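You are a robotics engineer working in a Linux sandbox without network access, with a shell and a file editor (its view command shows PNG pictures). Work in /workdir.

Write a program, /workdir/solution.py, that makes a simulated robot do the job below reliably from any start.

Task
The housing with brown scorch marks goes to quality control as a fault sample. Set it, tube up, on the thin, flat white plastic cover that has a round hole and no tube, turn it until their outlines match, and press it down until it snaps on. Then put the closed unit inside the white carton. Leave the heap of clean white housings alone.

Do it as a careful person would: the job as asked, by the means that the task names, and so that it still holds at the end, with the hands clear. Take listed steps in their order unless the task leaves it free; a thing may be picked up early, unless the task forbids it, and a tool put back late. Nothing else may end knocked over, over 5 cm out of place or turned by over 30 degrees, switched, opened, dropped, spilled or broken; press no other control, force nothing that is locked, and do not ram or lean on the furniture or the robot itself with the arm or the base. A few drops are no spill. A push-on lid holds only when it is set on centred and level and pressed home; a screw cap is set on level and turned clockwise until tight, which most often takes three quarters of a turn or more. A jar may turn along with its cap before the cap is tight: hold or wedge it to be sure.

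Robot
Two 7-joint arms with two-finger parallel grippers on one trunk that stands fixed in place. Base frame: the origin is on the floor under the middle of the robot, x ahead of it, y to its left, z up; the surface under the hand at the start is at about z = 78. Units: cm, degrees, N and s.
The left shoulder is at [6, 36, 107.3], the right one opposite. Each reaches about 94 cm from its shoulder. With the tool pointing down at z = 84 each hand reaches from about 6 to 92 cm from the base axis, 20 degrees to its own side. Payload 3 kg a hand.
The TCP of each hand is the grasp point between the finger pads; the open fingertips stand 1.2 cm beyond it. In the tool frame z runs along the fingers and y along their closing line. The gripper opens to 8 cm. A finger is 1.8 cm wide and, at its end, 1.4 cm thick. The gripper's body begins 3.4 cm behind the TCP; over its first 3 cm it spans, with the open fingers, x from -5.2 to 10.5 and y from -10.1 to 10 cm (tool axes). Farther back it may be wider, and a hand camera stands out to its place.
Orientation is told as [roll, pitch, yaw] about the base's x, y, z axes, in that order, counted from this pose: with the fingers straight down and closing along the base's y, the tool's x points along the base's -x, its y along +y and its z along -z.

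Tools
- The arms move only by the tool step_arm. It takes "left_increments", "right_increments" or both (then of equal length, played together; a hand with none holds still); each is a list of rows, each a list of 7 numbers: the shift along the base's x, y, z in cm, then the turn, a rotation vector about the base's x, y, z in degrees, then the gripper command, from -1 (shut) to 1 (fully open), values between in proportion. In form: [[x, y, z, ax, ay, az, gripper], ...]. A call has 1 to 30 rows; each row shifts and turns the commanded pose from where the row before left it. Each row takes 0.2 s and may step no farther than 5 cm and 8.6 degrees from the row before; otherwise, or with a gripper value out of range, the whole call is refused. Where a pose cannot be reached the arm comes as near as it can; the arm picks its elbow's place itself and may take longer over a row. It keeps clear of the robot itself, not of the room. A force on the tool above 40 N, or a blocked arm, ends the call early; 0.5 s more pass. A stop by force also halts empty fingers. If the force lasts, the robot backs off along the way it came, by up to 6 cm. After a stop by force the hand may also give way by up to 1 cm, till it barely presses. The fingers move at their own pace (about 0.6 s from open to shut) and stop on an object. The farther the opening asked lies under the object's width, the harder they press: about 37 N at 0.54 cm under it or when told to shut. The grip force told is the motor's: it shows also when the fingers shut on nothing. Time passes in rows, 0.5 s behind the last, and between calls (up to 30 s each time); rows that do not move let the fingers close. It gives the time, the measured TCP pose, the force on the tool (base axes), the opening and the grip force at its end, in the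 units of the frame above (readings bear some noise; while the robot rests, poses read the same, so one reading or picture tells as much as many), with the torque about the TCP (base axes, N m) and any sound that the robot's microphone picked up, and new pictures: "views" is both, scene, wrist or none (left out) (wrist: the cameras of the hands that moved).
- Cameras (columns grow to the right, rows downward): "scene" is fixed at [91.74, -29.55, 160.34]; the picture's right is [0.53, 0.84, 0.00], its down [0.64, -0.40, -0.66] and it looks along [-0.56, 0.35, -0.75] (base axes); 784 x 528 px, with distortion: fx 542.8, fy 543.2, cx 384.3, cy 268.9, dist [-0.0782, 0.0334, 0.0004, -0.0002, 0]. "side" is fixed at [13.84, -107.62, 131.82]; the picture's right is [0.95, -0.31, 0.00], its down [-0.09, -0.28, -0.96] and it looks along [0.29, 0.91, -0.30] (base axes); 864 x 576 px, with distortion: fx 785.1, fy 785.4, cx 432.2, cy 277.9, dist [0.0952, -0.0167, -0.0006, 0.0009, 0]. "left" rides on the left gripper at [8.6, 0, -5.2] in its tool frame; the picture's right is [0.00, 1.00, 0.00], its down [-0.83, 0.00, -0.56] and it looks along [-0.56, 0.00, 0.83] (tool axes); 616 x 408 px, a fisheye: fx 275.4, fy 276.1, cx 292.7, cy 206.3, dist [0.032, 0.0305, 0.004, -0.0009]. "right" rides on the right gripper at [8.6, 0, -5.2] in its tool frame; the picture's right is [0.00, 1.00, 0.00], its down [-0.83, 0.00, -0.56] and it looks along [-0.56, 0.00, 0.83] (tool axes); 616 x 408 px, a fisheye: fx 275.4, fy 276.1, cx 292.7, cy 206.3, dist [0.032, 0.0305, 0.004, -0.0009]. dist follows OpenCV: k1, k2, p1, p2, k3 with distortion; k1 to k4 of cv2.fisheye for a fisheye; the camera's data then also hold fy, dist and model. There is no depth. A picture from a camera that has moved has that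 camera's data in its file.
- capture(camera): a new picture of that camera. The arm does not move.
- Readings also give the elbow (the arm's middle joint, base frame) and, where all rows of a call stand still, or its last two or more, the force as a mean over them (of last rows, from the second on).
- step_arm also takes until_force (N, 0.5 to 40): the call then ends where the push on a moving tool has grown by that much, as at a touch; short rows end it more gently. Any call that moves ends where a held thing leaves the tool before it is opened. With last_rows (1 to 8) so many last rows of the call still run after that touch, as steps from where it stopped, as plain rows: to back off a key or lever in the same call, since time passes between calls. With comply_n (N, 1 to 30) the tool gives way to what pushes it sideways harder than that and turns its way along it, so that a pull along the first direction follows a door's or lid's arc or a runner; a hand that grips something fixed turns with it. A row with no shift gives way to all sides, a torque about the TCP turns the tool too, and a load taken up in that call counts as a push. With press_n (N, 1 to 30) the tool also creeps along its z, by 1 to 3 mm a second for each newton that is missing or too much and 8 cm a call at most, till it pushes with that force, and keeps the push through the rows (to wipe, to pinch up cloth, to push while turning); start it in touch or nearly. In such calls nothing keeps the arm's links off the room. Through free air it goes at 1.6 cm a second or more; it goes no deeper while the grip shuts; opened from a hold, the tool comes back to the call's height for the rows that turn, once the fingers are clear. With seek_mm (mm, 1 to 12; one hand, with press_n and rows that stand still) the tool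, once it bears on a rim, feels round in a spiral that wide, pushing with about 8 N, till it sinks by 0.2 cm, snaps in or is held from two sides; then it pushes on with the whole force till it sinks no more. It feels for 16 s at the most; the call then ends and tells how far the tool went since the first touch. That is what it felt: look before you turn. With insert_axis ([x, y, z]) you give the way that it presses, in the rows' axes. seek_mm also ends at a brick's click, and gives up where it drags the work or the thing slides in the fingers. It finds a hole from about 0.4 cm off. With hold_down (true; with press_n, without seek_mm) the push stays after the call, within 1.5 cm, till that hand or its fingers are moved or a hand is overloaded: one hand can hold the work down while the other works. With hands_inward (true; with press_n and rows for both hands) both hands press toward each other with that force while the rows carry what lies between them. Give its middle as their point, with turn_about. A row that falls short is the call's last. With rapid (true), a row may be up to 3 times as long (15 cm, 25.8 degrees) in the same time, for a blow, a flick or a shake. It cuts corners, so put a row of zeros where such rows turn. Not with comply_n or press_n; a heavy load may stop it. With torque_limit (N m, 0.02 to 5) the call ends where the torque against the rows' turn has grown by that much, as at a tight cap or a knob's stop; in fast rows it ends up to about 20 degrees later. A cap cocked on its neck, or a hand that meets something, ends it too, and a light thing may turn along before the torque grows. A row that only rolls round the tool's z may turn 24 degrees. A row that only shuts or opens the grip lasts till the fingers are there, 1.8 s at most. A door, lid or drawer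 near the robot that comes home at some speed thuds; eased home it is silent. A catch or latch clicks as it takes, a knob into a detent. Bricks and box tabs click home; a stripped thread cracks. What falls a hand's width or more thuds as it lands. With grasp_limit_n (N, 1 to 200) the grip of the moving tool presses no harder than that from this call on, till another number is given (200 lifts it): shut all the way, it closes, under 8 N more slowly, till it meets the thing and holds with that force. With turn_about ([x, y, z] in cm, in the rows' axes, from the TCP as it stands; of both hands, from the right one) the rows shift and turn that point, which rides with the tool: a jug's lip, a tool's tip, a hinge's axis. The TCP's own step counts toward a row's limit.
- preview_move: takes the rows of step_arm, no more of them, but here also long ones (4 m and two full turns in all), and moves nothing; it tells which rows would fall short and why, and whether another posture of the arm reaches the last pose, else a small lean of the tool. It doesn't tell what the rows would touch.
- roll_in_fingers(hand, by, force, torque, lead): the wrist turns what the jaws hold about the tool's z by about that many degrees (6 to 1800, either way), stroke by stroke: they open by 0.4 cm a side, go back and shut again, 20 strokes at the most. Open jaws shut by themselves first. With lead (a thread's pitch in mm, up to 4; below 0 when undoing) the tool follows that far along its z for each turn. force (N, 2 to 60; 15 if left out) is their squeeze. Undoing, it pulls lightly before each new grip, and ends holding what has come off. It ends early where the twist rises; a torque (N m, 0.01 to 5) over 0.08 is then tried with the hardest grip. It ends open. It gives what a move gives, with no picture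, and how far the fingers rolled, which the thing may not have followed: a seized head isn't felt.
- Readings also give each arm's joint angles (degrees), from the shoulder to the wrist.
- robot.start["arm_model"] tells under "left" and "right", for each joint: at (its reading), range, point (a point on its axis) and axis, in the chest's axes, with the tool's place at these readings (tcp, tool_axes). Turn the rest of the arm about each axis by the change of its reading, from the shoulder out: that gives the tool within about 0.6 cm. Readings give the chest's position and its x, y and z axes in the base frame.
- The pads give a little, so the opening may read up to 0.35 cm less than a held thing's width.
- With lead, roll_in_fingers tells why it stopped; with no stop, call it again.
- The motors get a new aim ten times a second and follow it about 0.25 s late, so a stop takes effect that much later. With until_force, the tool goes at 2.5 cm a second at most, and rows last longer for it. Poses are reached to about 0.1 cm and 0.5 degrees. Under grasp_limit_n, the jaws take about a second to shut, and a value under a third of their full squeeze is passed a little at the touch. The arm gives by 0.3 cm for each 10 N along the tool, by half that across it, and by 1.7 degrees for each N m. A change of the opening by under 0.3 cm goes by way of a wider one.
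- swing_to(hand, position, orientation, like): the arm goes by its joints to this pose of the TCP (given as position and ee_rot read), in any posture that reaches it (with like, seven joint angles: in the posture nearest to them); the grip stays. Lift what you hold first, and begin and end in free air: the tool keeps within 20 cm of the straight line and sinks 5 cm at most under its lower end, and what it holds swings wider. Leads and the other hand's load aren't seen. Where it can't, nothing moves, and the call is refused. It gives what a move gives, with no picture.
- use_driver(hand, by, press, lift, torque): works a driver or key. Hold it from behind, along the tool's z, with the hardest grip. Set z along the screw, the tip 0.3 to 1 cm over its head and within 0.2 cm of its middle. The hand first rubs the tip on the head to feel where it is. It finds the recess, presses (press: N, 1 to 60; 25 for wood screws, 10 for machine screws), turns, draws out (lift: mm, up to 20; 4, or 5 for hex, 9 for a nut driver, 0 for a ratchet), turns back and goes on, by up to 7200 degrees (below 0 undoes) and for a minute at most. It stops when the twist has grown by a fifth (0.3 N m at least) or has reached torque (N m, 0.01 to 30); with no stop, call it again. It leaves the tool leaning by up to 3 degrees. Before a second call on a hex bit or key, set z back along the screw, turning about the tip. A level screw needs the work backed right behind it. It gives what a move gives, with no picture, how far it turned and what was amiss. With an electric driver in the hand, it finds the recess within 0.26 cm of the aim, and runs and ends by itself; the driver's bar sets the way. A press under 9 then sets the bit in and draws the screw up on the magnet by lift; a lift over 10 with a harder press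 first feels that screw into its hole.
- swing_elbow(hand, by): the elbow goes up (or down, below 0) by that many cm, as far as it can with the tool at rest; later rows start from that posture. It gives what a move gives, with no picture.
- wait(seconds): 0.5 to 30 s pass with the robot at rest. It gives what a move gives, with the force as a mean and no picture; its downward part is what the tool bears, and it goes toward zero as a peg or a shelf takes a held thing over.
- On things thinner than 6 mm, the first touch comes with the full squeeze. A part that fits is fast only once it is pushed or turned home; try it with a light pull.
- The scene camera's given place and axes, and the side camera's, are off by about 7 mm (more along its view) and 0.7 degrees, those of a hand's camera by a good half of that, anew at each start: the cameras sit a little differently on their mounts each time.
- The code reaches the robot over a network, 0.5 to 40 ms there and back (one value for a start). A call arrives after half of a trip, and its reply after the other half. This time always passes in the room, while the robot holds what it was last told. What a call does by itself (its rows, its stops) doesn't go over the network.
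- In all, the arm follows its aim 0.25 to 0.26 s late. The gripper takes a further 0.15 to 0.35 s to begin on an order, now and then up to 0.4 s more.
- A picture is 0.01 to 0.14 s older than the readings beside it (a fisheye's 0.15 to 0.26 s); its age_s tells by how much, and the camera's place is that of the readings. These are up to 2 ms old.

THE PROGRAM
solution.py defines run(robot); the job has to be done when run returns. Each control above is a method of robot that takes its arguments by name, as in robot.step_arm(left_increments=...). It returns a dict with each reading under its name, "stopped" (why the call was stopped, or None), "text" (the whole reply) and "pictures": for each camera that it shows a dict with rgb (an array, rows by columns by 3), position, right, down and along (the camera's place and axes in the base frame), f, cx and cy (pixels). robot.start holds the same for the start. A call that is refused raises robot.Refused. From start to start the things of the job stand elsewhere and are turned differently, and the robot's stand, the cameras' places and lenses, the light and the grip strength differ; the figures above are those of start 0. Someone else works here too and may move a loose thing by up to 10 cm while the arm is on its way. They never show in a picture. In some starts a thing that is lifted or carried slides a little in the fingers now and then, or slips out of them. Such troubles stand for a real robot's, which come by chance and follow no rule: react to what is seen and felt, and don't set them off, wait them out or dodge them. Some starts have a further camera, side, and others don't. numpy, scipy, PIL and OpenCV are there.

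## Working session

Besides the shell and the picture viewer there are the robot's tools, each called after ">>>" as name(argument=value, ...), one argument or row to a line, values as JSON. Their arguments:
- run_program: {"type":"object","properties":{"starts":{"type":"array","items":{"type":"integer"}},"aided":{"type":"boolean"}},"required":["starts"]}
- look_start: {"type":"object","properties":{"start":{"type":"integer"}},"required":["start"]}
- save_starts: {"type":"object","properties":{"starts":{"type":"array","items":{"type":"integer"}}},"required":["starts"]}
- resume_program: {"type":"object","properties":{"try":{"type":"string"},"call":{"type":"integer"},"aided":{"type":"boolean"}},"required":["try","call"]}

Start 0 reads:
time_s: 0.0
left_position: [61.06, 15.77, 109.13]
left_ee_rot: [0.0, 0.0, 0.0]
left_wrist_force: [-0.6, 0.0, 0.8]
left_torque: [-0.03, -0.01, -0.01]
left_finger_gap: 8.0
left_grip_force: 0.1
left_joint angles: [12.9, 5.9, 7.5, 108.1, -0.8, 66.0, 20.7]
left_elbow: [17.44, 32.32, 137.97]
right_position: [58.51, -32.87, 114.18]
right_ee_rot: [0.0, 0.0, 0.0]
right_wrist_force: [0.1, 1.1, -0.1]
right_torque: [-0.01, 0.01, -0.01]
right_finger_gap: 8.0
right_grip_force: 0.1
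right_joint angles: [1.2, -6.2, 2.2, 115.2, 0.2, 71.0, 3.2]
right_elbow: [11.07, -35.41, 139.73]
chest position: [-0.01, 0.0, 107.3]
chest axes: [[1.0, -0.0002, 0.0], [0.0002, 1.0, 0.0], [0.0, 0.0, 1.0]]
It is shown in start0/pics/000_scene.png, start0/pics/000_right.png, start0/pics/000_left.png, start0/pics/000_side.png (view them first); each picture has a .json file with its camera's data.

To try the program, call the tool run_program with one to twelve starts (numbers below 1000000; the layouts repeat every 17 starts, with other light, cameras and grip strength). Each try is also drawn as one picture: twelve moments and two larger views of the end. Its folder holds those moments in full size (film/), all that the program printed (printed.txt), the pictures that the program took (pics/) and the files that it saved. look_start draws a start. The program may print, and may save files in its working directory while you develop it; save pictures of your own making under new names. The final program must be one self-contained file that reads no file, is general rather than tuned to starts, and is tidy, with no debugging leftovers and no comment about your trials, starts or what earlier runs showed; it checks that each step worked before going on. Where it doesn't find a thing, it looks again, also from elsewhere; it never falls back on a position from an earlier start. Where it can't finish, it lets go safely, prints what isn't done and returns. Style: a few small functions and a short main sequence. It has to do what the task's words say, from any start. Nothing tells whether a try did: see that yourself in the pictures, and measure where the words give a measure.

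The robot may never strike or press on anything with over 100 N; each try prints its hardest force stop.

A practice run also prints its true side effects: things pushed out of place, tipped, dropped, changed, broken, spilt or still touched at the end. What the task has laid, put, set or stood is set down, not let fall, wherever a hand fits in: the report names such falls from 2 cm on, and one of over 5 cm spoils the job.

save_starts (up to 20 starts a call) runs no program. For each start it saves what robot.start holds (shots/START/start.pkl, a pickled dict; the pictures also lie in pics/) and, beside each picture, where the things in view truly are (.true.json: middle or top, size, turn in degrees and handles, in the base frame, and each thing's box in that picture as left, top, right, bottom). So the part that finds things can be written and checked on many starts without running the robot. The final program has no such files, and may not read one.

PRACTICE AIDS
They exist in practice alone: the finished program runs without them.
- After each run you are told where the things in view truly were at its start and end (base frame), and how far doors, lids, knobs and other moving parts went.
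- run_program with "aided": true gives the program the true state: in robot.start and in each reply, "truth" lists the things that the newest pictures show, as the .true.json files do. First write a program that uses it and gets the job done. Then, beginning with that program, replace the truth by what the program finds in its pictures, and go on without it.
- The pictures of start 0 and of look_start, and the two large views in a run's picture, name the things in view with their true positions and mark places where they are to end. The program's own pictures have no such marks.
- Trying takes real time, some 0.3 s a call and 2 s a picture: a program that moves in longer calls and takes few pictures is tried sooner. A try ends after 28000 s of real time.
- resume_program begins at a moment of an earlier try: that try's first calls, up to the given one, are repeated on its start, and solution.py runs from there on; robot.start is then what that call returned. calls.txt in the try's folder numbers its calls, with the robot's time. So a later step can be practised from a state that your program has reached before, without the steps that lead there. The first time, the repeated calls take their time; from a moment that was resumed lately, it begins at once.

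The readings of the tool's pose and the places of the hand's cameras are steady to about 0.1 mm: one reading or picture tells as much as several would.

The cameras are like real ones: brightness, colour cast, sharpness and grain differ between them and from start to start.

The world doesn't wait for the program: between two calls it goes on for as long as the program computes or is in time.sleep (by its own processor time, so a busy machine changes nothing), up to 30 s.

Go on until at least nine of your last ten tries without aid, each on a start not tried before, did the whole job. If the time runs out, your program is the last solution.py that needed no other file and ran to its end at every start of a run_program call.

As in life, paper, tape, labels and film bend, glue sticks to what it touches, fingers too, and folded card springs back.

```bash
cd /workdir; ls -laR . | head -50; cat start0/pics/*.json; nproc; free -g; python3 -c "import sys, cv2, numpy, scipy; print(sys.version, cv2.__version__, numpy.__version__, scipy.__version__)"
```

```text
.:
total 16
drwxr-xr-x  4 agent agent 4096 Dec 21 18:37 .
drwxr-xr-x 22 root  root  4096 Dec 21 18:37 ..
drwxr-xr-x  2 agent agent 4096 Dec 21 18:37 pics
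drwxr-xr-x  3 agent agent 4096 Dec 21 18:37 start0

./pics:
total 8
drwxr-xr-x 2 agent agent 4096 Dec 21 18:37 .
drwxr-xr-x 4 agent agent 4096 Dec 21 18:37 ..

./start0:
total 12
drwxr-xr-x 3 agent agent 4096 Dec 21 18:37 .
drwxr-xr-x 4 agent agent 4096 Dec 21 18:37 ..
drwxr-xr-x 2 agent agent 4096 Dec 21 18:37 pics

./start0/pics:
total 1836
drwxr-xr-x 2 agent agent   4096 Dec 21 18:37 .
drwxr-xr-x 3 agent agent   4096 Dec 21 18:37 ..
-rw-r--r-- 1 agent agent    269 Jan  1  1970 000_left.json
-rw-r--r-- 1 agent agent 352246 Jan  1  1970 000_left.png
-rw-r--r-- 1 agent agent    268 Jan  1  1970 000_right.json
-rw-r--r-- 1 agent agent 347011 Jan  1  1970 000_right.png
-rw-r--r-- 1 agent agent    275 Jan  1  1970 000_scene.json
-rw-r--r-- 1 agent agent 534180 Jan  1  1970 000_scene.png
-rw-r--r-- 1 agent agent    276 Jan  1  1970 000_side.json
-rw-r--r-- 1 agent agent 616227 Jan  1  1970 000_side.png
{"position": [52.42, 15.83, 114.38], "right": [0.0005, 1.0, -0.0002], "down": [0.8267, -0.0003, 0.5626], "along": [0.5626, -0.0005, -0.8267], "f": 275.4, "cx": 292.7, "cy": 206.3, "fy": 276.1, "dist": [0.032, 0.0305, 0.004, -0.0009], "model": "fisheye", "age_s": 0.198}{"position": [49.86, -32.88, 119.4], "right": [0.0002, 1.0, 0.0001], "down": [0.8264, -0.0002, 0.5631], "along": [0.5631, -0.0002, -0.8264], "f": 275.4, "cx": 292.7, "cy": 206.3, "fy": 276.1, "dist": [0.032, 0.0305, 0.004, -0.0009], "model": "fisheye", "age_s": 0.225}{"position": [91.74, -29.55, 160.34], "right": [0.5349, 0.8449, 0.0], "down": [0.6357, -0.4024, -0.6588], "along": [-0.5566, 0.3524, -0.7524], "f": 542.8, "cx": 384.3, "cy": 268.9, "fy": 543.2, "dist": [-0.0782, 0.0334, 0.0004, -0.0002, 0], "model": "radial", "age_s": 0.093}{"position": [13.84, -107.62, 131.82], "right": [0.9515, -0.3076, 0.0], "down":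 [-0.091, -0.2816, -0.9552], "along": [0.2938, 0.9089, -0.2959], "f": 785.1, "cx": 432.2, "cy": 277.9, "fy": 785.4, "dist": [0.0952, -0.0167, -0.0006, 0.0009, 0], "model": "radial", "age_s": 0.104}2
               total        used        free      shared  buff/cache   available
Mem:               3           0           3           0           0           3
Swap:              0           0           0
3.13.15 (main, Aug  5 2026, 12:25:43) [GCC 15.3.0] 4.12.0 2.3.5 1.16.1
```

View /workdir/start0/pics/000_scene.png

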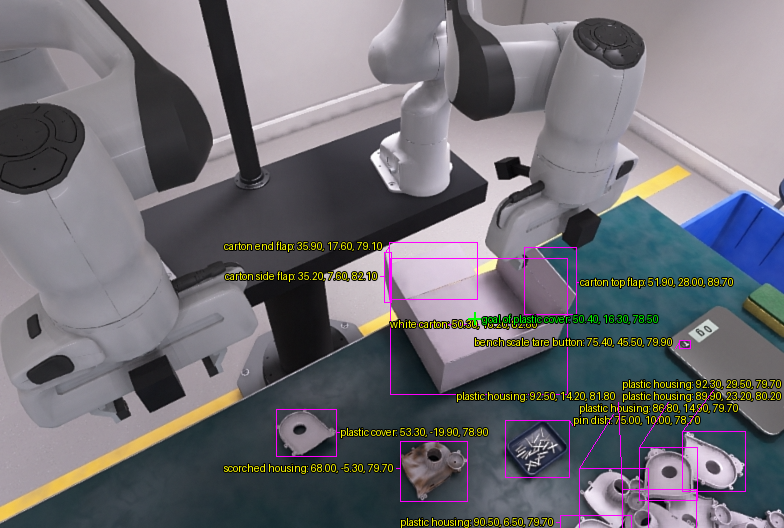

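View /workdir/start0/pics/000_right.png

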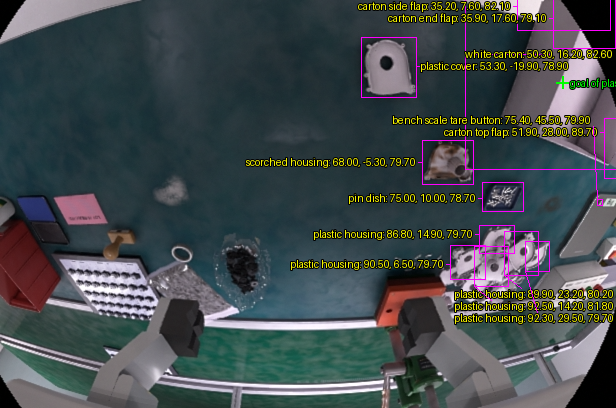

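View /workdir/start0/pics/000_left.png

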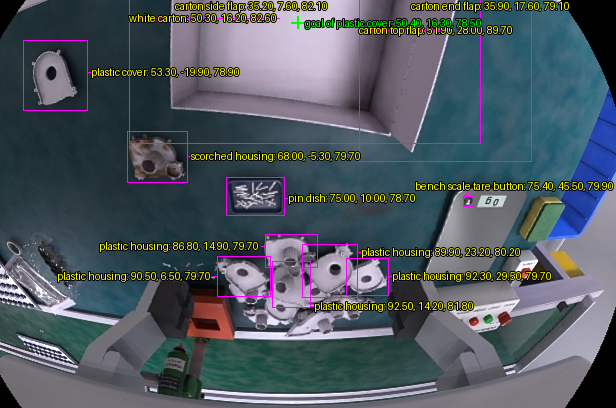

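View /workdir/start0/pics/000_side.png

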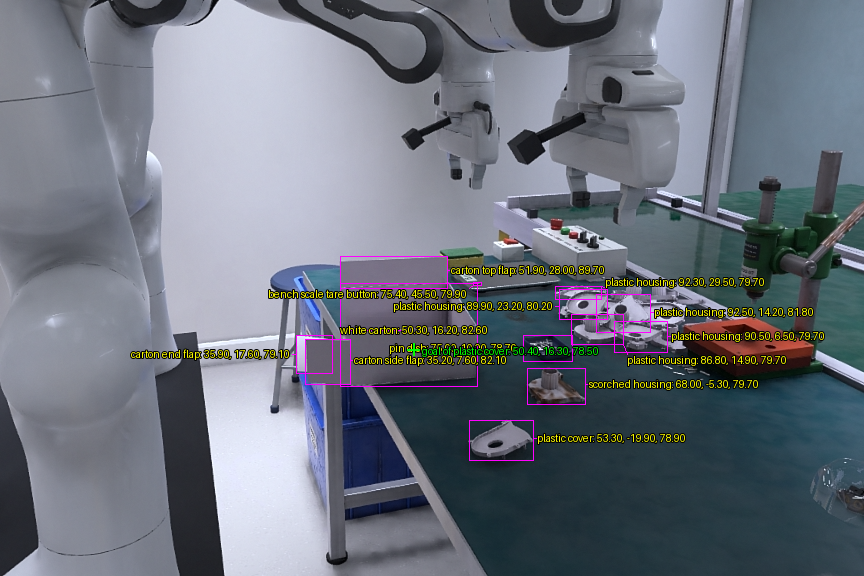

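>>> save_starts(
  starts=[0,1,2,3,4,5,6,7,8,9,10,11,12,13,14,15,16],
)

```text
shots/0: start.pkl, pics/000_scene.true.json, pics/000_right.true.json, pics/000_left.true.json, pics/000_side.true.json
shots/1: start.pkl, pics/000_scene.true.json, pics/000_right.true.json, pics/000_left.true.json, pics/000_side.true.json
shots/2: start.pkl, pics/000_scene.true.json, pics/000_right.true.json, pics/000_left.true.json, pics/000_side.true.json
shots/3: start.pkl, pics/000_scene.true.json, pics/000_right.true.json, pics/000_left.true.json, pics/000_side.true.json
shots/4: start.pkl, pics/000_scene.true.json, pics/000_right.true.json, pics/000_left.true.json, pics/000_side.true.json
shots/5: start.pkl, pics/000_scene.true.json, pics/000_right.true.json, pics/000_left.true.json, pics/000_side.true.json
shots/6: start.pkl, pics/000_scene.true.json, pics/000_right.true.json, pics/000_left.true.json, pics/000_side.true.json
shots/7: start.pkl, pics/000_scene.true.json, pics/000_right.true.json, pics/000_left.true.json, pics/000_side.true.json
shots/8: start.pkl, pics/000_scene.true.json, pics/000_right.true.json, pics/000_left.true.json, pics/000_side.true.json
shots/9: start.pkl, pics/000_scene.true.json, pics/000_right.true.json, pics/000_left.true.json, pics/000_side.true.json
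shots/10: start.pkl, pics/000_scene.true.json, pics/000_right.true.json, pics/000_left.true.json, pics/000_side.true.json
shots/11: start.pkl, pics/000_scene.true.json, pics/000_right.true.json, pics/000_left.true.json, pics/000_side.true.json
shots/12: start.pkl, pics/000_scene.true.json, pics/000_right.true.json, pics/000_left.true.json, pics/000_side.true.json
shots/13: start.pkl, pics/000_scene.true.json, pics/000_right.true.json, pics/000_left.true.json, pics/000_side.true.json
shots/14: start.pkl, pics/000_scene.true.json, pics/000_right.true.json, pics/000_left.true.json, pics/000_side.true.json
shots/15: start.pkl, pics/000_scene.true.json, pics/000_right.true.json, pics/000_left.true.json, pics/000_side.true.json
shots/16: start.pkl, pics/000_scene.true.json, pics/000_right.true.json, pics/000_left.true.json, pics/000_side.true.json
```

```bash
cd /workdir; ls shots/0 shots/0/pics; cat shots/0/pics/000_scene.true.json; echo; python3 -c "
import pickle
d=pickle.load(open('shots/0/start.pkl','rb'))
for k,v in d.items():
    if k=='pictures':
        for c,p in v.items():
            print(c,{kk:(vv if kk!='rgb' else vv.shape) for kk,vv in p.items()})
    else: print(k,repr(v))
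"
```

```text
shots/0:
pics
start.pkl

shots/0/pics:
000_left.json
000_left.png
000_left.true.json
000_right.json
000_right.png
000_right.true.json
000_scene.json
000_scene.png
000_scene.true.json
000_side.json
000_side.png
000_side.true.json
{"time_s": 0.0, "things": [{"name": "plastic cover", "centre": [53.3, -19.9, 78.9], "size": [8.1, 7.6, 1.9], "yaw": 12.0, "tilt": 13, "foot_top_z": [76.7, 81.0], "box": [276, 409, 336, 456]}, {"name": "white carton", "centre": [50.3, 16.2, 82.6], "size": [20.5, 23.5, 9.2], "yaw": -9.0, "tilt": 0, "foot_top_z": [78.0, 87.2], "box": [390, 258, 567, 394]}, {"name": "carton top flap", "centre": [51.9, 28.0, 89.7], "moves": "turns", "axis": [0.99, -0.15, 0.0], "pivot": [52.0, 27.8, 87.2], "now": -6.0, "shut_open": [90.0, -6.0], "box": [524, 247, 576, 314]}, {"name": "pin dish", "centre": [75.0, 10.0, 78.7], "size": [8.5, 6.2, 1.4], "yaw": -90.0, "tilt": 0, "foot_top_z": [78.0, 79.4], "box": [505, 420, 569, 477]}, {"name": "scorched housing", "centre": [68.0, -5.3, 79.7], "size": [9.2, 7.6, 3.4], "yaw": -90.0, "tilt": 0, "foot_top_z": [78.0, 81.4], "box": [400, 441, 467, 501]}, {"name": "carton side flap", "centre": [35.2, 7.6, 82.1], "moves": "turns", "axis": [0.0, 0.0, -1.0], "pivot": [38.4, 6.1, 82.0], "now": 14.0, "shut_open": [90.0, 14.0], "box": [384, 252, 391, 302]}, {"name": "carton end flap", "centre": [35.9, 17.6, 79.1], "moves": "turns", "axis": [0.15, 0.99, 0.0], "pivot": [40.1, 17.0, 78.2], "now": 11.0, "shut_open": [90.0, 12.0], "box": [389, 242, 477, 299]}, {"name": "plastic housing", "centre": [86.8, 14.9, 79.7], "size": [9.2, 7.6, 3.4], "yaw": -81.0, "tilt": 0, "foot_top_z": [78.0, 81.4], "box": [579, 468, 648, 535]}, {"name": "plastic housing", "centre": [89.9, 23.2, 80.2], "size": [9.2, 7.6, 3.4], "yaw": -56.0, "tilt":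 148, "foot_top_z": [76.1, 84.2], "box": [639, 447, 697, 500]}, {"name": "plastic housing", "centre": [92.5, 14.2, 81.8], "size": [9.2, 7.6, 3.4], "yaw": 3.0, "tilt": 35, "foot_top_z": [76.9, 86.6], "box": [622, 489, 696, 544]}, {"name": "plastic housing", "centre": [90.5, 6.5, 79.7], "size": [9.2, 7.6, 3.4], "yaw": 30.0, "tilt": 180, "foot_top_z": [78.0, 81.5], "box": [560, 515, 631, 545]}, {"name": "bench scale tare button", "centre": [75.4, 45.5, 79.9], "handles": [[75.4, 45.5, 80.1]], "moves": "slides", "axis": [0.0, 0.0, -1.0], "now": -0.0, "shut_open": [0.0, 0.2], "box": [679, 340, 690, 348]}, {"name": "plastic housing", "centre": [92.3, 29.5, 79.7], "size": [9.2, 7.6, 3.4], "yaw": -150.0, "tilt": 180, "foot_top_z": [78.0, 81.5], "box": [682, 431, 745, 491]}]}
stopped None
text 'time_s: 0.0\nleft_position: [61.06, 15.77, 109.13]\nleft_ee_rot: [0.0, 0.0, 0.0]\nleft_wrist_force: [-0.6, 0.0, 0.8]\nleft_torque: [-0.03, -0.01, -0.01]\nleft_finger_gap: 8.0\nleft_grip_force: 0.1\nleft_joint angles: [12.9, 5.9, 7.5, 108.1, -0.8, 66.0, 20.7]\nleft_elbow: [17.44, 32.32, 137.97]\nright_position: [58.51, -32.87, 114.18]\nright_ee_rot: [0.0, 0.0, 0.0]\nright_wrist_force: [0.1, 1.1, -0.1]\nright_torque: [-0.01, 0.01, -0.01]\nright_finger_gap: 8.0\nright_grip_force: 0.1\nright_joint angles: [1.2, -6.2, 2.2, 115.2, 0.2, 71.0, 3.2]\nright_elbow: [11.07, -35.41, 139.73]\nchest position: [-0.01, 0.0, 107.3]\nchest axes: [[1.0, -0.0002, 0.0], [0.0002, 1.0, 0.0], [0.0, 0.0, 1.0]]'
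time_s 0.0
left_position [61.06, 15.77, 109.13]
left_ee_rot [0.0, 0.0, 0.0]
left_wrist_force [-0.6, 0.0, 0.8]
left_torque [-0.03, -0.01, -0.01]
left_finger_gap 8.0
left_grip_force 0.1
left_joint angles [12.9, 5.9, 7.5, 108.1, -0.8, 66.0, 20.7]
left_elbow [17.44, 32.32, 137.97]
right_position [58.51, -32.87, 114.18]
right_ee_rot [0.0, 0.0, 0.0]
right_wrist_force [0.1, 1.1, -0.1]
right_torque [-0.01, 0.01, -0.01]
right_finger_gap 8.0
right_grip_force 0.1
right_joint angles [1.2, -6.2, 2.2, 115.2, 0.2, 71.0, 3.2]
right_elbow [11.07, -35.41, 139.73]
chest position [-0.01, 0.0, 107.3]
chest axes [[1.0, -0.0002, 0.0], [0.0002, 1.0, 0.0], [0.0, 0.0, 1.0]]
scene {'position': array([ 91.74, -29.55, 160.34]), 'right': array([0.5349, 0.8449, 0.    ]), 'down': array([ 0.6357, -0.4024, -0.6588]), 'along': array([-0.5566,  0.3524, -0.7524]), 'f': 542.8, 'cx': 384.3, 'cy': 268.9, 'fy': 543.2, 'dist': array([-0.0782,  0.0334,  0.0004, -0.0002,  0.    ]), 'model': 'radial', 'age_s': 0.093, 'rgb': (528, 784, 3)}
right {'position': array([ 49.86, -32.88, 119.4 ]), 'right': array([2.e-04, 1.e+00, 1.e-04]), 'down': array([ 8.264e-01, -2.000e-04,  5.631e-01]), 'along': array([ 5.631e-01, -2.000e-04, -8.264e-01]), 'f': 275.4, 'cx': 292.7, 'cy': 206.3, 'fy': 276.1, 'dist': array([ 0.032 ,  0.0305,  0.004 , -0.0009]), 'model': 'fisheye', 'age_s': 0.225, 'rgb': (408, 616, 3)}
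left {'position': array([ 52.42,  15.83, 114.38]), 'right': array([ 5.e-04,  1.e+00, -2.e-04]), 'down': array([ 8.267e-01, -3.000e-04,  5.626e-01]), 'along': array([ 5.626e-01, -5.000e-04, -8.267e-01]), 'f': 275.4, 'cx': 292.7, 'cy': 206.3, 'fy': 276.1, 'dist': array([ 0.032 ,  0.0305,  0.004 , -0.0009]), 'model': 'fisheye', 'age_s': 0.198, 'rgb': (408, 616, 3)}
side {'position': array([  13.84, -107.62,  131.82]), 'right': array([ 0.9515, -0.3076,  0.    ]), 'down': array([-0.091 , -0.2816, -0.9552]), 'along': array([ 0.2938,  0.9089, -0.2959]), 'f': 785.1, 'cx': 432.2, 'cy': 277.9, 'fy': 785.4, 'dist': array([ 0.0952, -0.0167, -0.0006,  0.0009,  0.    ]), 'model': 'radial', 'age_s': 0.104, 'rgb': (576, 864, 3)}
arm_model {'left': {'at': [12.92, 5.91, 7.51, 108.1, -0.84, 66.04, 20.72], 'range': [[-164.0, 164.0], [-99.0, 99.0], [-164.0, 164.0], [6.0, 174.0], [-164.0, 164.0], [-33.0, 179.0], [-209.0, 119.0]], 'point': [[6.0, 36.0, 0.0], [6.0, 36.0, 0.0], [9.17, 35.27, 31.43], [16.86, 32.4, 30.59], [52.85, 18.9, 22.53], [52.85, 18.9, 22.53], [61.08, 15.79, 11.83]], 'axis': [[0.0, 0.0, -1.0], [0.2236, 0.9747, 0.0], [-0.1004, 0.023, -0.9947], [0.3485, 0.9372, -0.0135], [-0.8546, 0.3236, 0.4061], [0.3541, 0.9352, 0.0], [0.0, 0.0, 1.0]], 'slides': [False, False, False, False, False, False, False], 'tcp': [61.08, 15.79, 1.83], 'tool_axes': [[-1.0, 0.0002, 0.0], [0.0002, 1.0, 0.0], [0.0, 0.0, -1.0]]}, 'right': {'at': [1.16, -6.17, 2.15, 115.2, 0.24, 70.97, 3.23], 'range': [[-164.0, 164.0], [-99.0, 99.0], [-164.0, 164.0], [6.0, 174.0], [-164.0, 164.0], [-33.0, 179.0], [-209.0, 119.0]], 'point': [[6.0, -36.0, 0.0], [6.0, -36.0, 0.0], [2.6, -36.07, 31.42], [10.79, -35.59, 32.3], [49.72, -33.37, 27.58], [49.72, -33.37, 27.58], [58.51, -32.87, 16.89]], 'axis': [[0.0, 0.0, 1.0], [-0.0203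, 0.9998, 0.0], [-0.1075, -0.0022, 0.9942], [-0.0576, 0.9983, -0.004], [0.9439, 0.0531, -0.326], [-0.0562, 0.9984, 0.0], [0.0001, 0.0, -1.0]], 'slides': [False, False, False, False, False, False, False], 'tcp': [58.51, -32.87, 6.89], 'tool_axes': [[-1.0, 0.0002, -0.0001], [0.0002, 1.0, 0.0], [0.0001, 0.0, -1.0]]}}
```

```bash
cd /workdir; python3 -c "
import pickle,json,glob
for s in range(17):
    d=pickle.load(open(f'shots/{s}/start.pkl','rb'))
    print('---',s,list(d['pictures']), d['left_position'],d['right_position'],d['left_ee_rot'],d['right_ee_rot'],d['chest position'])
    for c in ['scene','right']:
        p=d['pictures'][c]; print('   ',c,p['position'],p['along'],p['f'],p['rgb'].shape,p['model'])
    th={}
    for f in glob.glob(f'shots/{s}/pics/*.true.json'):
        for t in json.load(open(f))['things']:
            if t['name'] in ('plastic cover','scorched housing','white carton','pin dish'): th[t['name']]=t
    for n in sorted(th):
        t=th[n]; print('   ',n,t['centre'],t['size'],t['yaw'],t['tilt'],t['foot_top_z'])
"
python3 -c "
import cv2,numpy as np
ims=[cv2.resize(cv2.imread(f'shots/{s}/pics/000_scene.png'),(588,396),interpolation=cv2.INTER_AREA) for s in range(17)]
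for k in range(2):
    a=ims[k*9:k*9+9]
    while len(a)<9:a.append(a[0]*0)
    cv2.imwrite(f'/tmp/m{k}.png',np.vstack([np.hstack(a[i*3:i*3+3]) for i in range(3)]))
"
```

```text
--- 0 ['scene', 'right', 'left', 'side'] [61.06, 15.77, 109.13] [58.51, -32.87, 114.18] [0.0, 0.0, 0.0] [0.0, 0.0, 0.0] [-0.01, 0.0, 107.3]
    scene [ 91.74 -29.55 160.34] [-0.5566  0.3524 -0.7524] 542.8 (528, 784, 3) radial
    right [ 49.86 -32.88 119.4 ] [ 5.631e-01 -2.000e-04 -8.264e-01] 275.4 (408, 616, 3) fisheye
    pin dish [75.0, 10.0, 78.7] [8.5, 6.2, 1.4] -90.0 0 [78.0, 79.4]
    plastic cover [53.3, -19.9, 78.9] [8.1, 7.6, 1.9] 12.0 13 [76.7, 81.0]
    scorched housing [68.0, -5.3, 79.7] [9.2, 7.6, 3.4] -90.0 0 [78.0, 81.4]
    white carton [50.3, 16.2, 82.6] [20.5, 23.5, 9.2] -9.0 0 [78.0, 87.2]
--- 1 ['scene', 'right', 'left', 'side'] [45.54, 30.47, 117.86] [59.36, -23.02, 111.9] [0.0, 0.0, 0.0] [0.0, 0.0, 0.0] [-0.02, 0.0, 107.31]
    scene [102.9   53.87 171.87] [-0.5309 -0.3752 -0.7598] 651.5 (528, 784, 3) radial
    right [ 50.73 -23.02 117.13] [ 0.5626 -0.0022 -0.8267] 275.4 (408, 616, 3) fisheye
    plastic cover [67.6, -22.6, 78.9] [8.1, 7.6, 1.9] 130.0 13 [76.7, 81.0]
    scorched housing [68.0, -0.3, 79.7] [9.2, 7.6, 3.4] -90.0 0 [78.0, 81.4]
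    white carton [52.3, 45.9, 82.6] [20.5, 23.5, 9.2] -67.0 0 [78.0, 87.2]
--- 2 ['scene', 'right', 'left', 'side'] [57.12, 21.16, 110.03] [47.87, -22.39, 110.49] [0.0, 0.0, 0.0] [0.0, 0.0, 0.0] [0.01, -0.01, 107.3]
    scene [ 87.99 -63.79 163.3 ] [-0.3868  0.5418 -0.7462] 408.5 (528, 784, 3) radial
    right [ 39.22 -22.42 115.71] [ 0.5624  0.0018 -0.827 ] 275.4 (408, 616, 3) fisheye
    pin dish [75.0, 15.0, 78.7] [8.5, 6.2, 1.4] -90.0 0 [78.0, 79.4]
    plastic cover [70.2, -38.9, 78.9] [8.1, 7.6, 1.9] -100.0 13 [76.7, 81.0]
    scorched housing [68.0, -0.3, 79.7] [9.2, 7.6, 3.4] -90.0 0 [78.0, 81.4]
    white carton [53.0, 33.0, 82.6] [20.5, 23.5, 9.2] 9.0 0 [78.0, 87.2]
--- 3 ['scene', 'right', 'left', 'side'] [60.53, 27.6, 110.58] [55.31, -26.84, 117.14] [0.0, 0.0, 0.0] [0.0, 0.0, 0.0] [0.01, 0.01, 107.29]
    scene [102.14 -55.46 138.39] [-0.5562  0.6128 -0.5613] 494.9 (528, 784, 3) radial
    right [ 46.67 -26.8  122.36] [ 0.563   0.0015 -0.8264] 275.4 (408, 616, 3) fisheye
    plastic cover [78.6, -14.5, 78.9] [8.1, 7.6, 1.9] 19.0 13 [76.7, 81.0]
    white carton [59.8, 22.2, 82.6] [20.5, 23.5, 9.2] -90.0 0 [78.0, 87.2]
--- 4 ['scene', 'right', 'left', 'side'] [58.42, 16.12, 108.83] [47.97, -18.76, 113.77] [0.0, 0.0, 0.0] [0.0, 0.0, 0.0] [0.0, 0.02, 107.3]
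    scene [111.34  95.47 159.86] [-0.449  -0.7512 -0.4838] 657.8 (528, 784, 3) radial
    right [ 39.34 -18.73 119.  ] [ 5.621e-01  4.000e-04 -8.271e-01] 275.4 (408, 616, 3) fisheye
    pin dish [75.0, 10.0, 78.7] [8.5, 6.2, 1.4] -90.0 0 [78.0, 79.4]
    plastic cover [78.8, -26.5, 78.9] [8.1, 7.6, 1.9] -122.0 13 [76.7, 81.0]
    scorched housing [68.0, -5.3, 79.7] [9.2, 7.6, 3.4] -90.0 0 [78.0, 81.4]
    white carton [51.9, 18.1, 82.6] [20.5, 23.5, 9.2] 167.0 0 [78.0, 87.2]
--- 5 ['scene', 'right', 'left', 'side'] [59.56, 28.32, 108.49] [53.96, -19.16, 112.85] [0.0, 0.0, 0.0] [0.0, 0.0, 0.0] [0.01, 0.01, 107.3]
    scene [115.85 -46.72 181.15] [-0.5769  0.4002 -0.7121] 657.8 (528, 784, 3) radial
    right [ 45.33 -19.17 118.05] [ 0.5607 -0.0011 -0.828 ] 275.4 (408, 616, 3) fisheye
    plastic cover [54.2, -23.2, 78.9] [8.1, 7.6, 1.9] -22.0 13 [76.7, 81.0]
    white carton [52.1, 21.7, 82.6] [20.5, 23.5, 9.2] 1.0 0 [78.0, 87.2]
--- 6 ['scene', 'right', 'left', 'side'] [53.93, 37.81, 117.03] [58.57, -16.92, 110.2] [0.0, 0.0, 0.0] [0.0, 0.0, 0.0] [-0.01, -0.0, 107.3]
    scene [ 97.02  57.92 168.85] [-0.5306 -0.419  -0.7369] 657.8 (528, 784, 3) radial
    right [ 49.93 -16.92 115.41] [ 0.5622  0.0013 -0.827 ] 275.4 (408, 616, 3) fisheye
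    plastic cover [62.8, -22.4, 78.9] [8.1, 7.6, 1.9] 177.0 13 [76.7, 81.0]
    scorched housing [63.0, -0.3, 79.7] [9.2, 7.6, 3.4] -90.0 0 [78.0, 81.4]
    white carton [48.7, 44.1, 82.6] [20.5, 23.5, 9.2] -53.0 0 [78.0, 87.2]
--- 7 ['scene', 'right', 'left', 'side'] [51.05, 25.41, 116.62] [58.7, -22.88, 108.37] [0.0, 0.0, 0.0] [0.0, 0.0, 0.0] [0.0, 0.01, 107.3]
    scene [112.4   13.89 161.08] [-0.6996 -0.1168 -0.7049] 636.7 (528, 784, 3) radial
    right [ 50.09 -22.83 113.6 ] [ 5.618e-01  3.000e-04 -8.272e-01] 275.4 (408, 616, 3) fisheye
    plastic cover [70.0, -18.3, 78.9] [8.1, 7.6, 1.9] -107.0 13 [76.7, 81.0]
    scorched housing [63.0, -0.3, 79.7] [9.2, 7.6, 3.4] -90.0 0 [78.0, 81.4]
    white carton [48.3, 24.2, 82.6] [20.5, 23.5, 9.2] 15.0 0 [78.0, 87.2]
--- 8 ['scene', 'right', 'left', 'side'] [64.86, 16.02, 111.94] [53.49, -24.38, 117.9] [0.0, 0.0, 0.0] [0.0, 0.0, 0.0] [0.01, 0.0, 107.3]
    scene [107.92  19.25 172.12] [-0.5747 -0.1959 -0.7946] 630.6 (528, 784, 3) radial
    right [ 44.85 -24.38 123.12] [ 5.625e-01  7.000e-04 -8.269e-01] 275.4 (408, 616, 3) fisheye
    plastic cover [60.4, -39.9, 78.9] [8.1, 7.6, 1.9] 173.0 13 [76.7, 81.0]
    white carton [54.8, 29.4, 82.6] [20.5, 23.5, 9.2] 36.0 0 [78.0, 87.2]
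--- 9 ['scene', 'right', 'left', 'side'] [53.8, 20.99, 115.03] [48.24, -28.48, 111.3] [0.0, 0.0, 0.0] [0.0, 0.0, 0.0] [0.01, 0.01, 107.3]
    scene [102.21 -51.98 146.16] [-0.5947  0.5175 -0.6152] 449.8 (528, 784, 3) radial
    right [ 39.63 -28.48 116.52] [ 5.624e-01 -4.000e-04 -8.269e-01] 275.4 (408, 616, 3) fisheye
    pin dish [60.0, 5.0, 78.7] [8.5, 6.2, 1.4] -90.0 0 [78.0, 79.4]
    plastic cover [71.2, -22.6, 78.9] [8.1, 7.6, 1.9] 160.0 13 [76.7, 81.0]
    scorched housing [53.0, -10.3, 79.7] [9.2, 7.6, 3.4] -90.0 0 [78.0, 81.4]
    white carton [37.7, 26.1, 82.6] [20.5, 23.5, 9.2] -56.0 0 [78.0, 87.2]
--- 10 ['scene', 'right', 'left', 'side'] [56.23, 20.88, 109.19] [62.03, -27.6, 113.27] [0.0, 0.0, 0.0] [0.0, 0.0, 0.0] [0.01, 0.01, 107.31]
    scene [107.74  29.36 157.41] [-0.672  -0.3092 -0.6729] 657.8 (528, 784, 3) radial
    right [ 53.41 -27.59 118.49] [ 5.614e-01 -5.000e-04 -8.275e-01] 275.4 (408, 616, 3) fisheye
    plastic cover [55.7, -34.8, 78.9] [8.1, 7.6, 1.9] 21.0 13 [76.7, 81.0]
    white carton [49.3, 23.4, 82.6] [20.5, 23.5, 9.2] -48.0 0 [78.0, 87.2]
--- 11 ['scene', 'right', 'left', 'side'] [52.5, 22.07, 113.24] [47.89, -20.41, 112.92] [0.0, 0.0, 0.0] [0.0, 0.0, 0.0] [-0.0, -0.01, 107.3]
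    scene [134.53   1.74 142.03] [-8.406e-01 -6.000e-04 -5.416e-01] 657.8 (528, 784, 3) radial
    right [ 39.29 -20.42 118.16] [ 5.630e-01 -1.000e-04 -8.264e-01] 275.4 (408, 616, 3) fisheye
    plastic cover [72.1, -21.3, 78.9] [8.1, 7.6, 1.9] -112.0 13 [76.7, 81.0]
    white carton [71.2, 21.2, 82.6] [20.5, 23.5, 9.2] -176.0 0 [78.0, 87.2]
--- 12 ['scene', 'right', 'left', 'side'] [58.78, 22.88, 117.79] [52.75, -30.42, 110.19] [0.0, 0.0, 0.0] [0.0, 0.0, 0.0] [-0.01, -0.01, 107.3]
    scene [100.4  -36.71 147.01] [-0.6394  0.4266 -0.6397] 589.6 (528, 784, 3) radial
    right [ 44.27 -30.39 115.17] [ 5.619e-01 -2.000e-04 -8.272e-01] 275.4 (408, 616, 3) fisheye
    plastic cover [55.8, -17.1, 78.9] [8.1, 7.6, 1.9] 168.0 13 [76.7, 81.0]
    scorched housing [73.0, -10.3, 79.7] [9.2, 7.6, 3.4] -90.0 0 [78.0, 81.4]
    white carton [63.4, 14.3, 82.6] [20.5, 23.5, 9.2] -9.0 0 [78.0, 87.2]
--- 13 ['scene', 'right', 'left', 'side'] [63.31, 21.65, 116.24] [56.35, -17.18, 109.18] [0.0, 0.0, 0.0] [0.0, 0.0, 0.0] [0.01, -0.0, 107.31]
    scene [111.37 -36.46 151.48] [-0.6731  0.3774 -0.636 ] 461.2 (528, 784, 3) radial
    right [ 47.72 -17.17 114.4 ] [ 0.5621  0.0009 -0.8271] 275.4 (408, 616, 3) fisheye
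    pin dish [55.0, 10.0, 78.7] [8.5, 6.2, 1.4] -90.0 0 [78.0, 79.4]
    plastic cover [65.8, -27.7, 78.9] [8.1, 7.6, 1.9] -66.0 13 [76.7, 81.0]
    scorched housing [48.0, -5.3, 79.7] [9.2, 7.6, 3.4] -90.0 0 [78.0, 81.4]
    white carton [37.5, 36.9, 82.6] [20.5, 23.5, 9.2] -89.0 0 [78.0, 87.2]
--- 14 ['scene', 'right', 'left', 'side'] [50.33, 16.23, 116.98] [57.83, -24.02, 115.66] [0.0, 0.0, 0.0] [0.0, 0.0, 0.0] [0.01, 0.02, 107.3]
    scene [133.63  -2.86 152.13] [-0.8349  0.0076 -0.5504] 617.8 (528, 784, 3) radial
    right [ 48.91 -24.02 120.72] [ 0.5629 -0.0012 -0.8266] 275.4 (408, 616, 3) fisheye
    pin dish [70.0, 10.0, 78.7] [8.5, 6.2, 1.4] -90.0 0 [78.0, 79.4]
    plastic cover [64.7, -39.5, 78.9] [8.1, 7.6, 1.9] -31.0 13 [76.7, 81.0]
    scorched housing [63.0, -5.3, 79.7] [9.2, 7.6, 3.4] -90.0 0 [78.0, 81.4]
    white carton [47.5, 38.7, 82.6] [20.5, 23.5, 9.2] -30.0 0 [78.0, 87.2]
--- 15 ['scene', 'right', 'left', 'side'] [53.7, 19.99, 108.58] [62.05, -25.23, 114.38] [0.0, 0.0, 0.0] [0.0, 0.0, 0.0] [-0.01, 0.01, 107.29]
    scene [105.02 -50.44 146.2 ] [-0.6487  0.4647 -0.6026] 526.8 (528, 784, 3) radial
    right [ 53.39 -25.22 119.62] [ 5.622e-01  1.000e-04 -8.270e-01] 275.4 (408, 616, 3) fisheye
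    pin dish [75.0, 15.0, 78.7] [8.5, 6.2, 1.4] -90.0 0 [78.0, 79.4]
    plastic cover [55.9, -34.3, 78.9] [8.1, 7.6, 1.9] -152.0 13 [76.7, 81.0]
    scorched housing [68.0, -0.3, 79.7] [9.2, 7.6, 3.4] -90.0 0 [78.0, 81.4]
    white carton [55.4, 19.5, 82.6] [20.5, 23.5, 9.2] -100.0 0 [78.0, 87.2]
--- 16 ['scene', 'right', 'left', 'side'] [40.63, 5.79, 108.37] [47.2, -28.7, 117.93] [0.0, 0.0, 0.0] [0.0, 0.0, 0.0] [0.01, -0.0, 107.3]
    scene [ 82.14 -63.08 150.66] [-0.335   0.6354 -0.6958] 489.4 (528, 784, 3) radial
    right [ 38.53 -28.71 123.15] [ 0.5625  0.0011 -0.8268] 275.4 (408, 616, 3) fisheye
    plastic cover [65.2, -28.8, 78.9] [8.1, 7.6, 1.9] 70.0 13 [76.7, 81.0]
    white carton [56.0, 2.6, 82.6] [20.5, 23.5, 9.2] 5.0 0 [78.0, 87.2]
```

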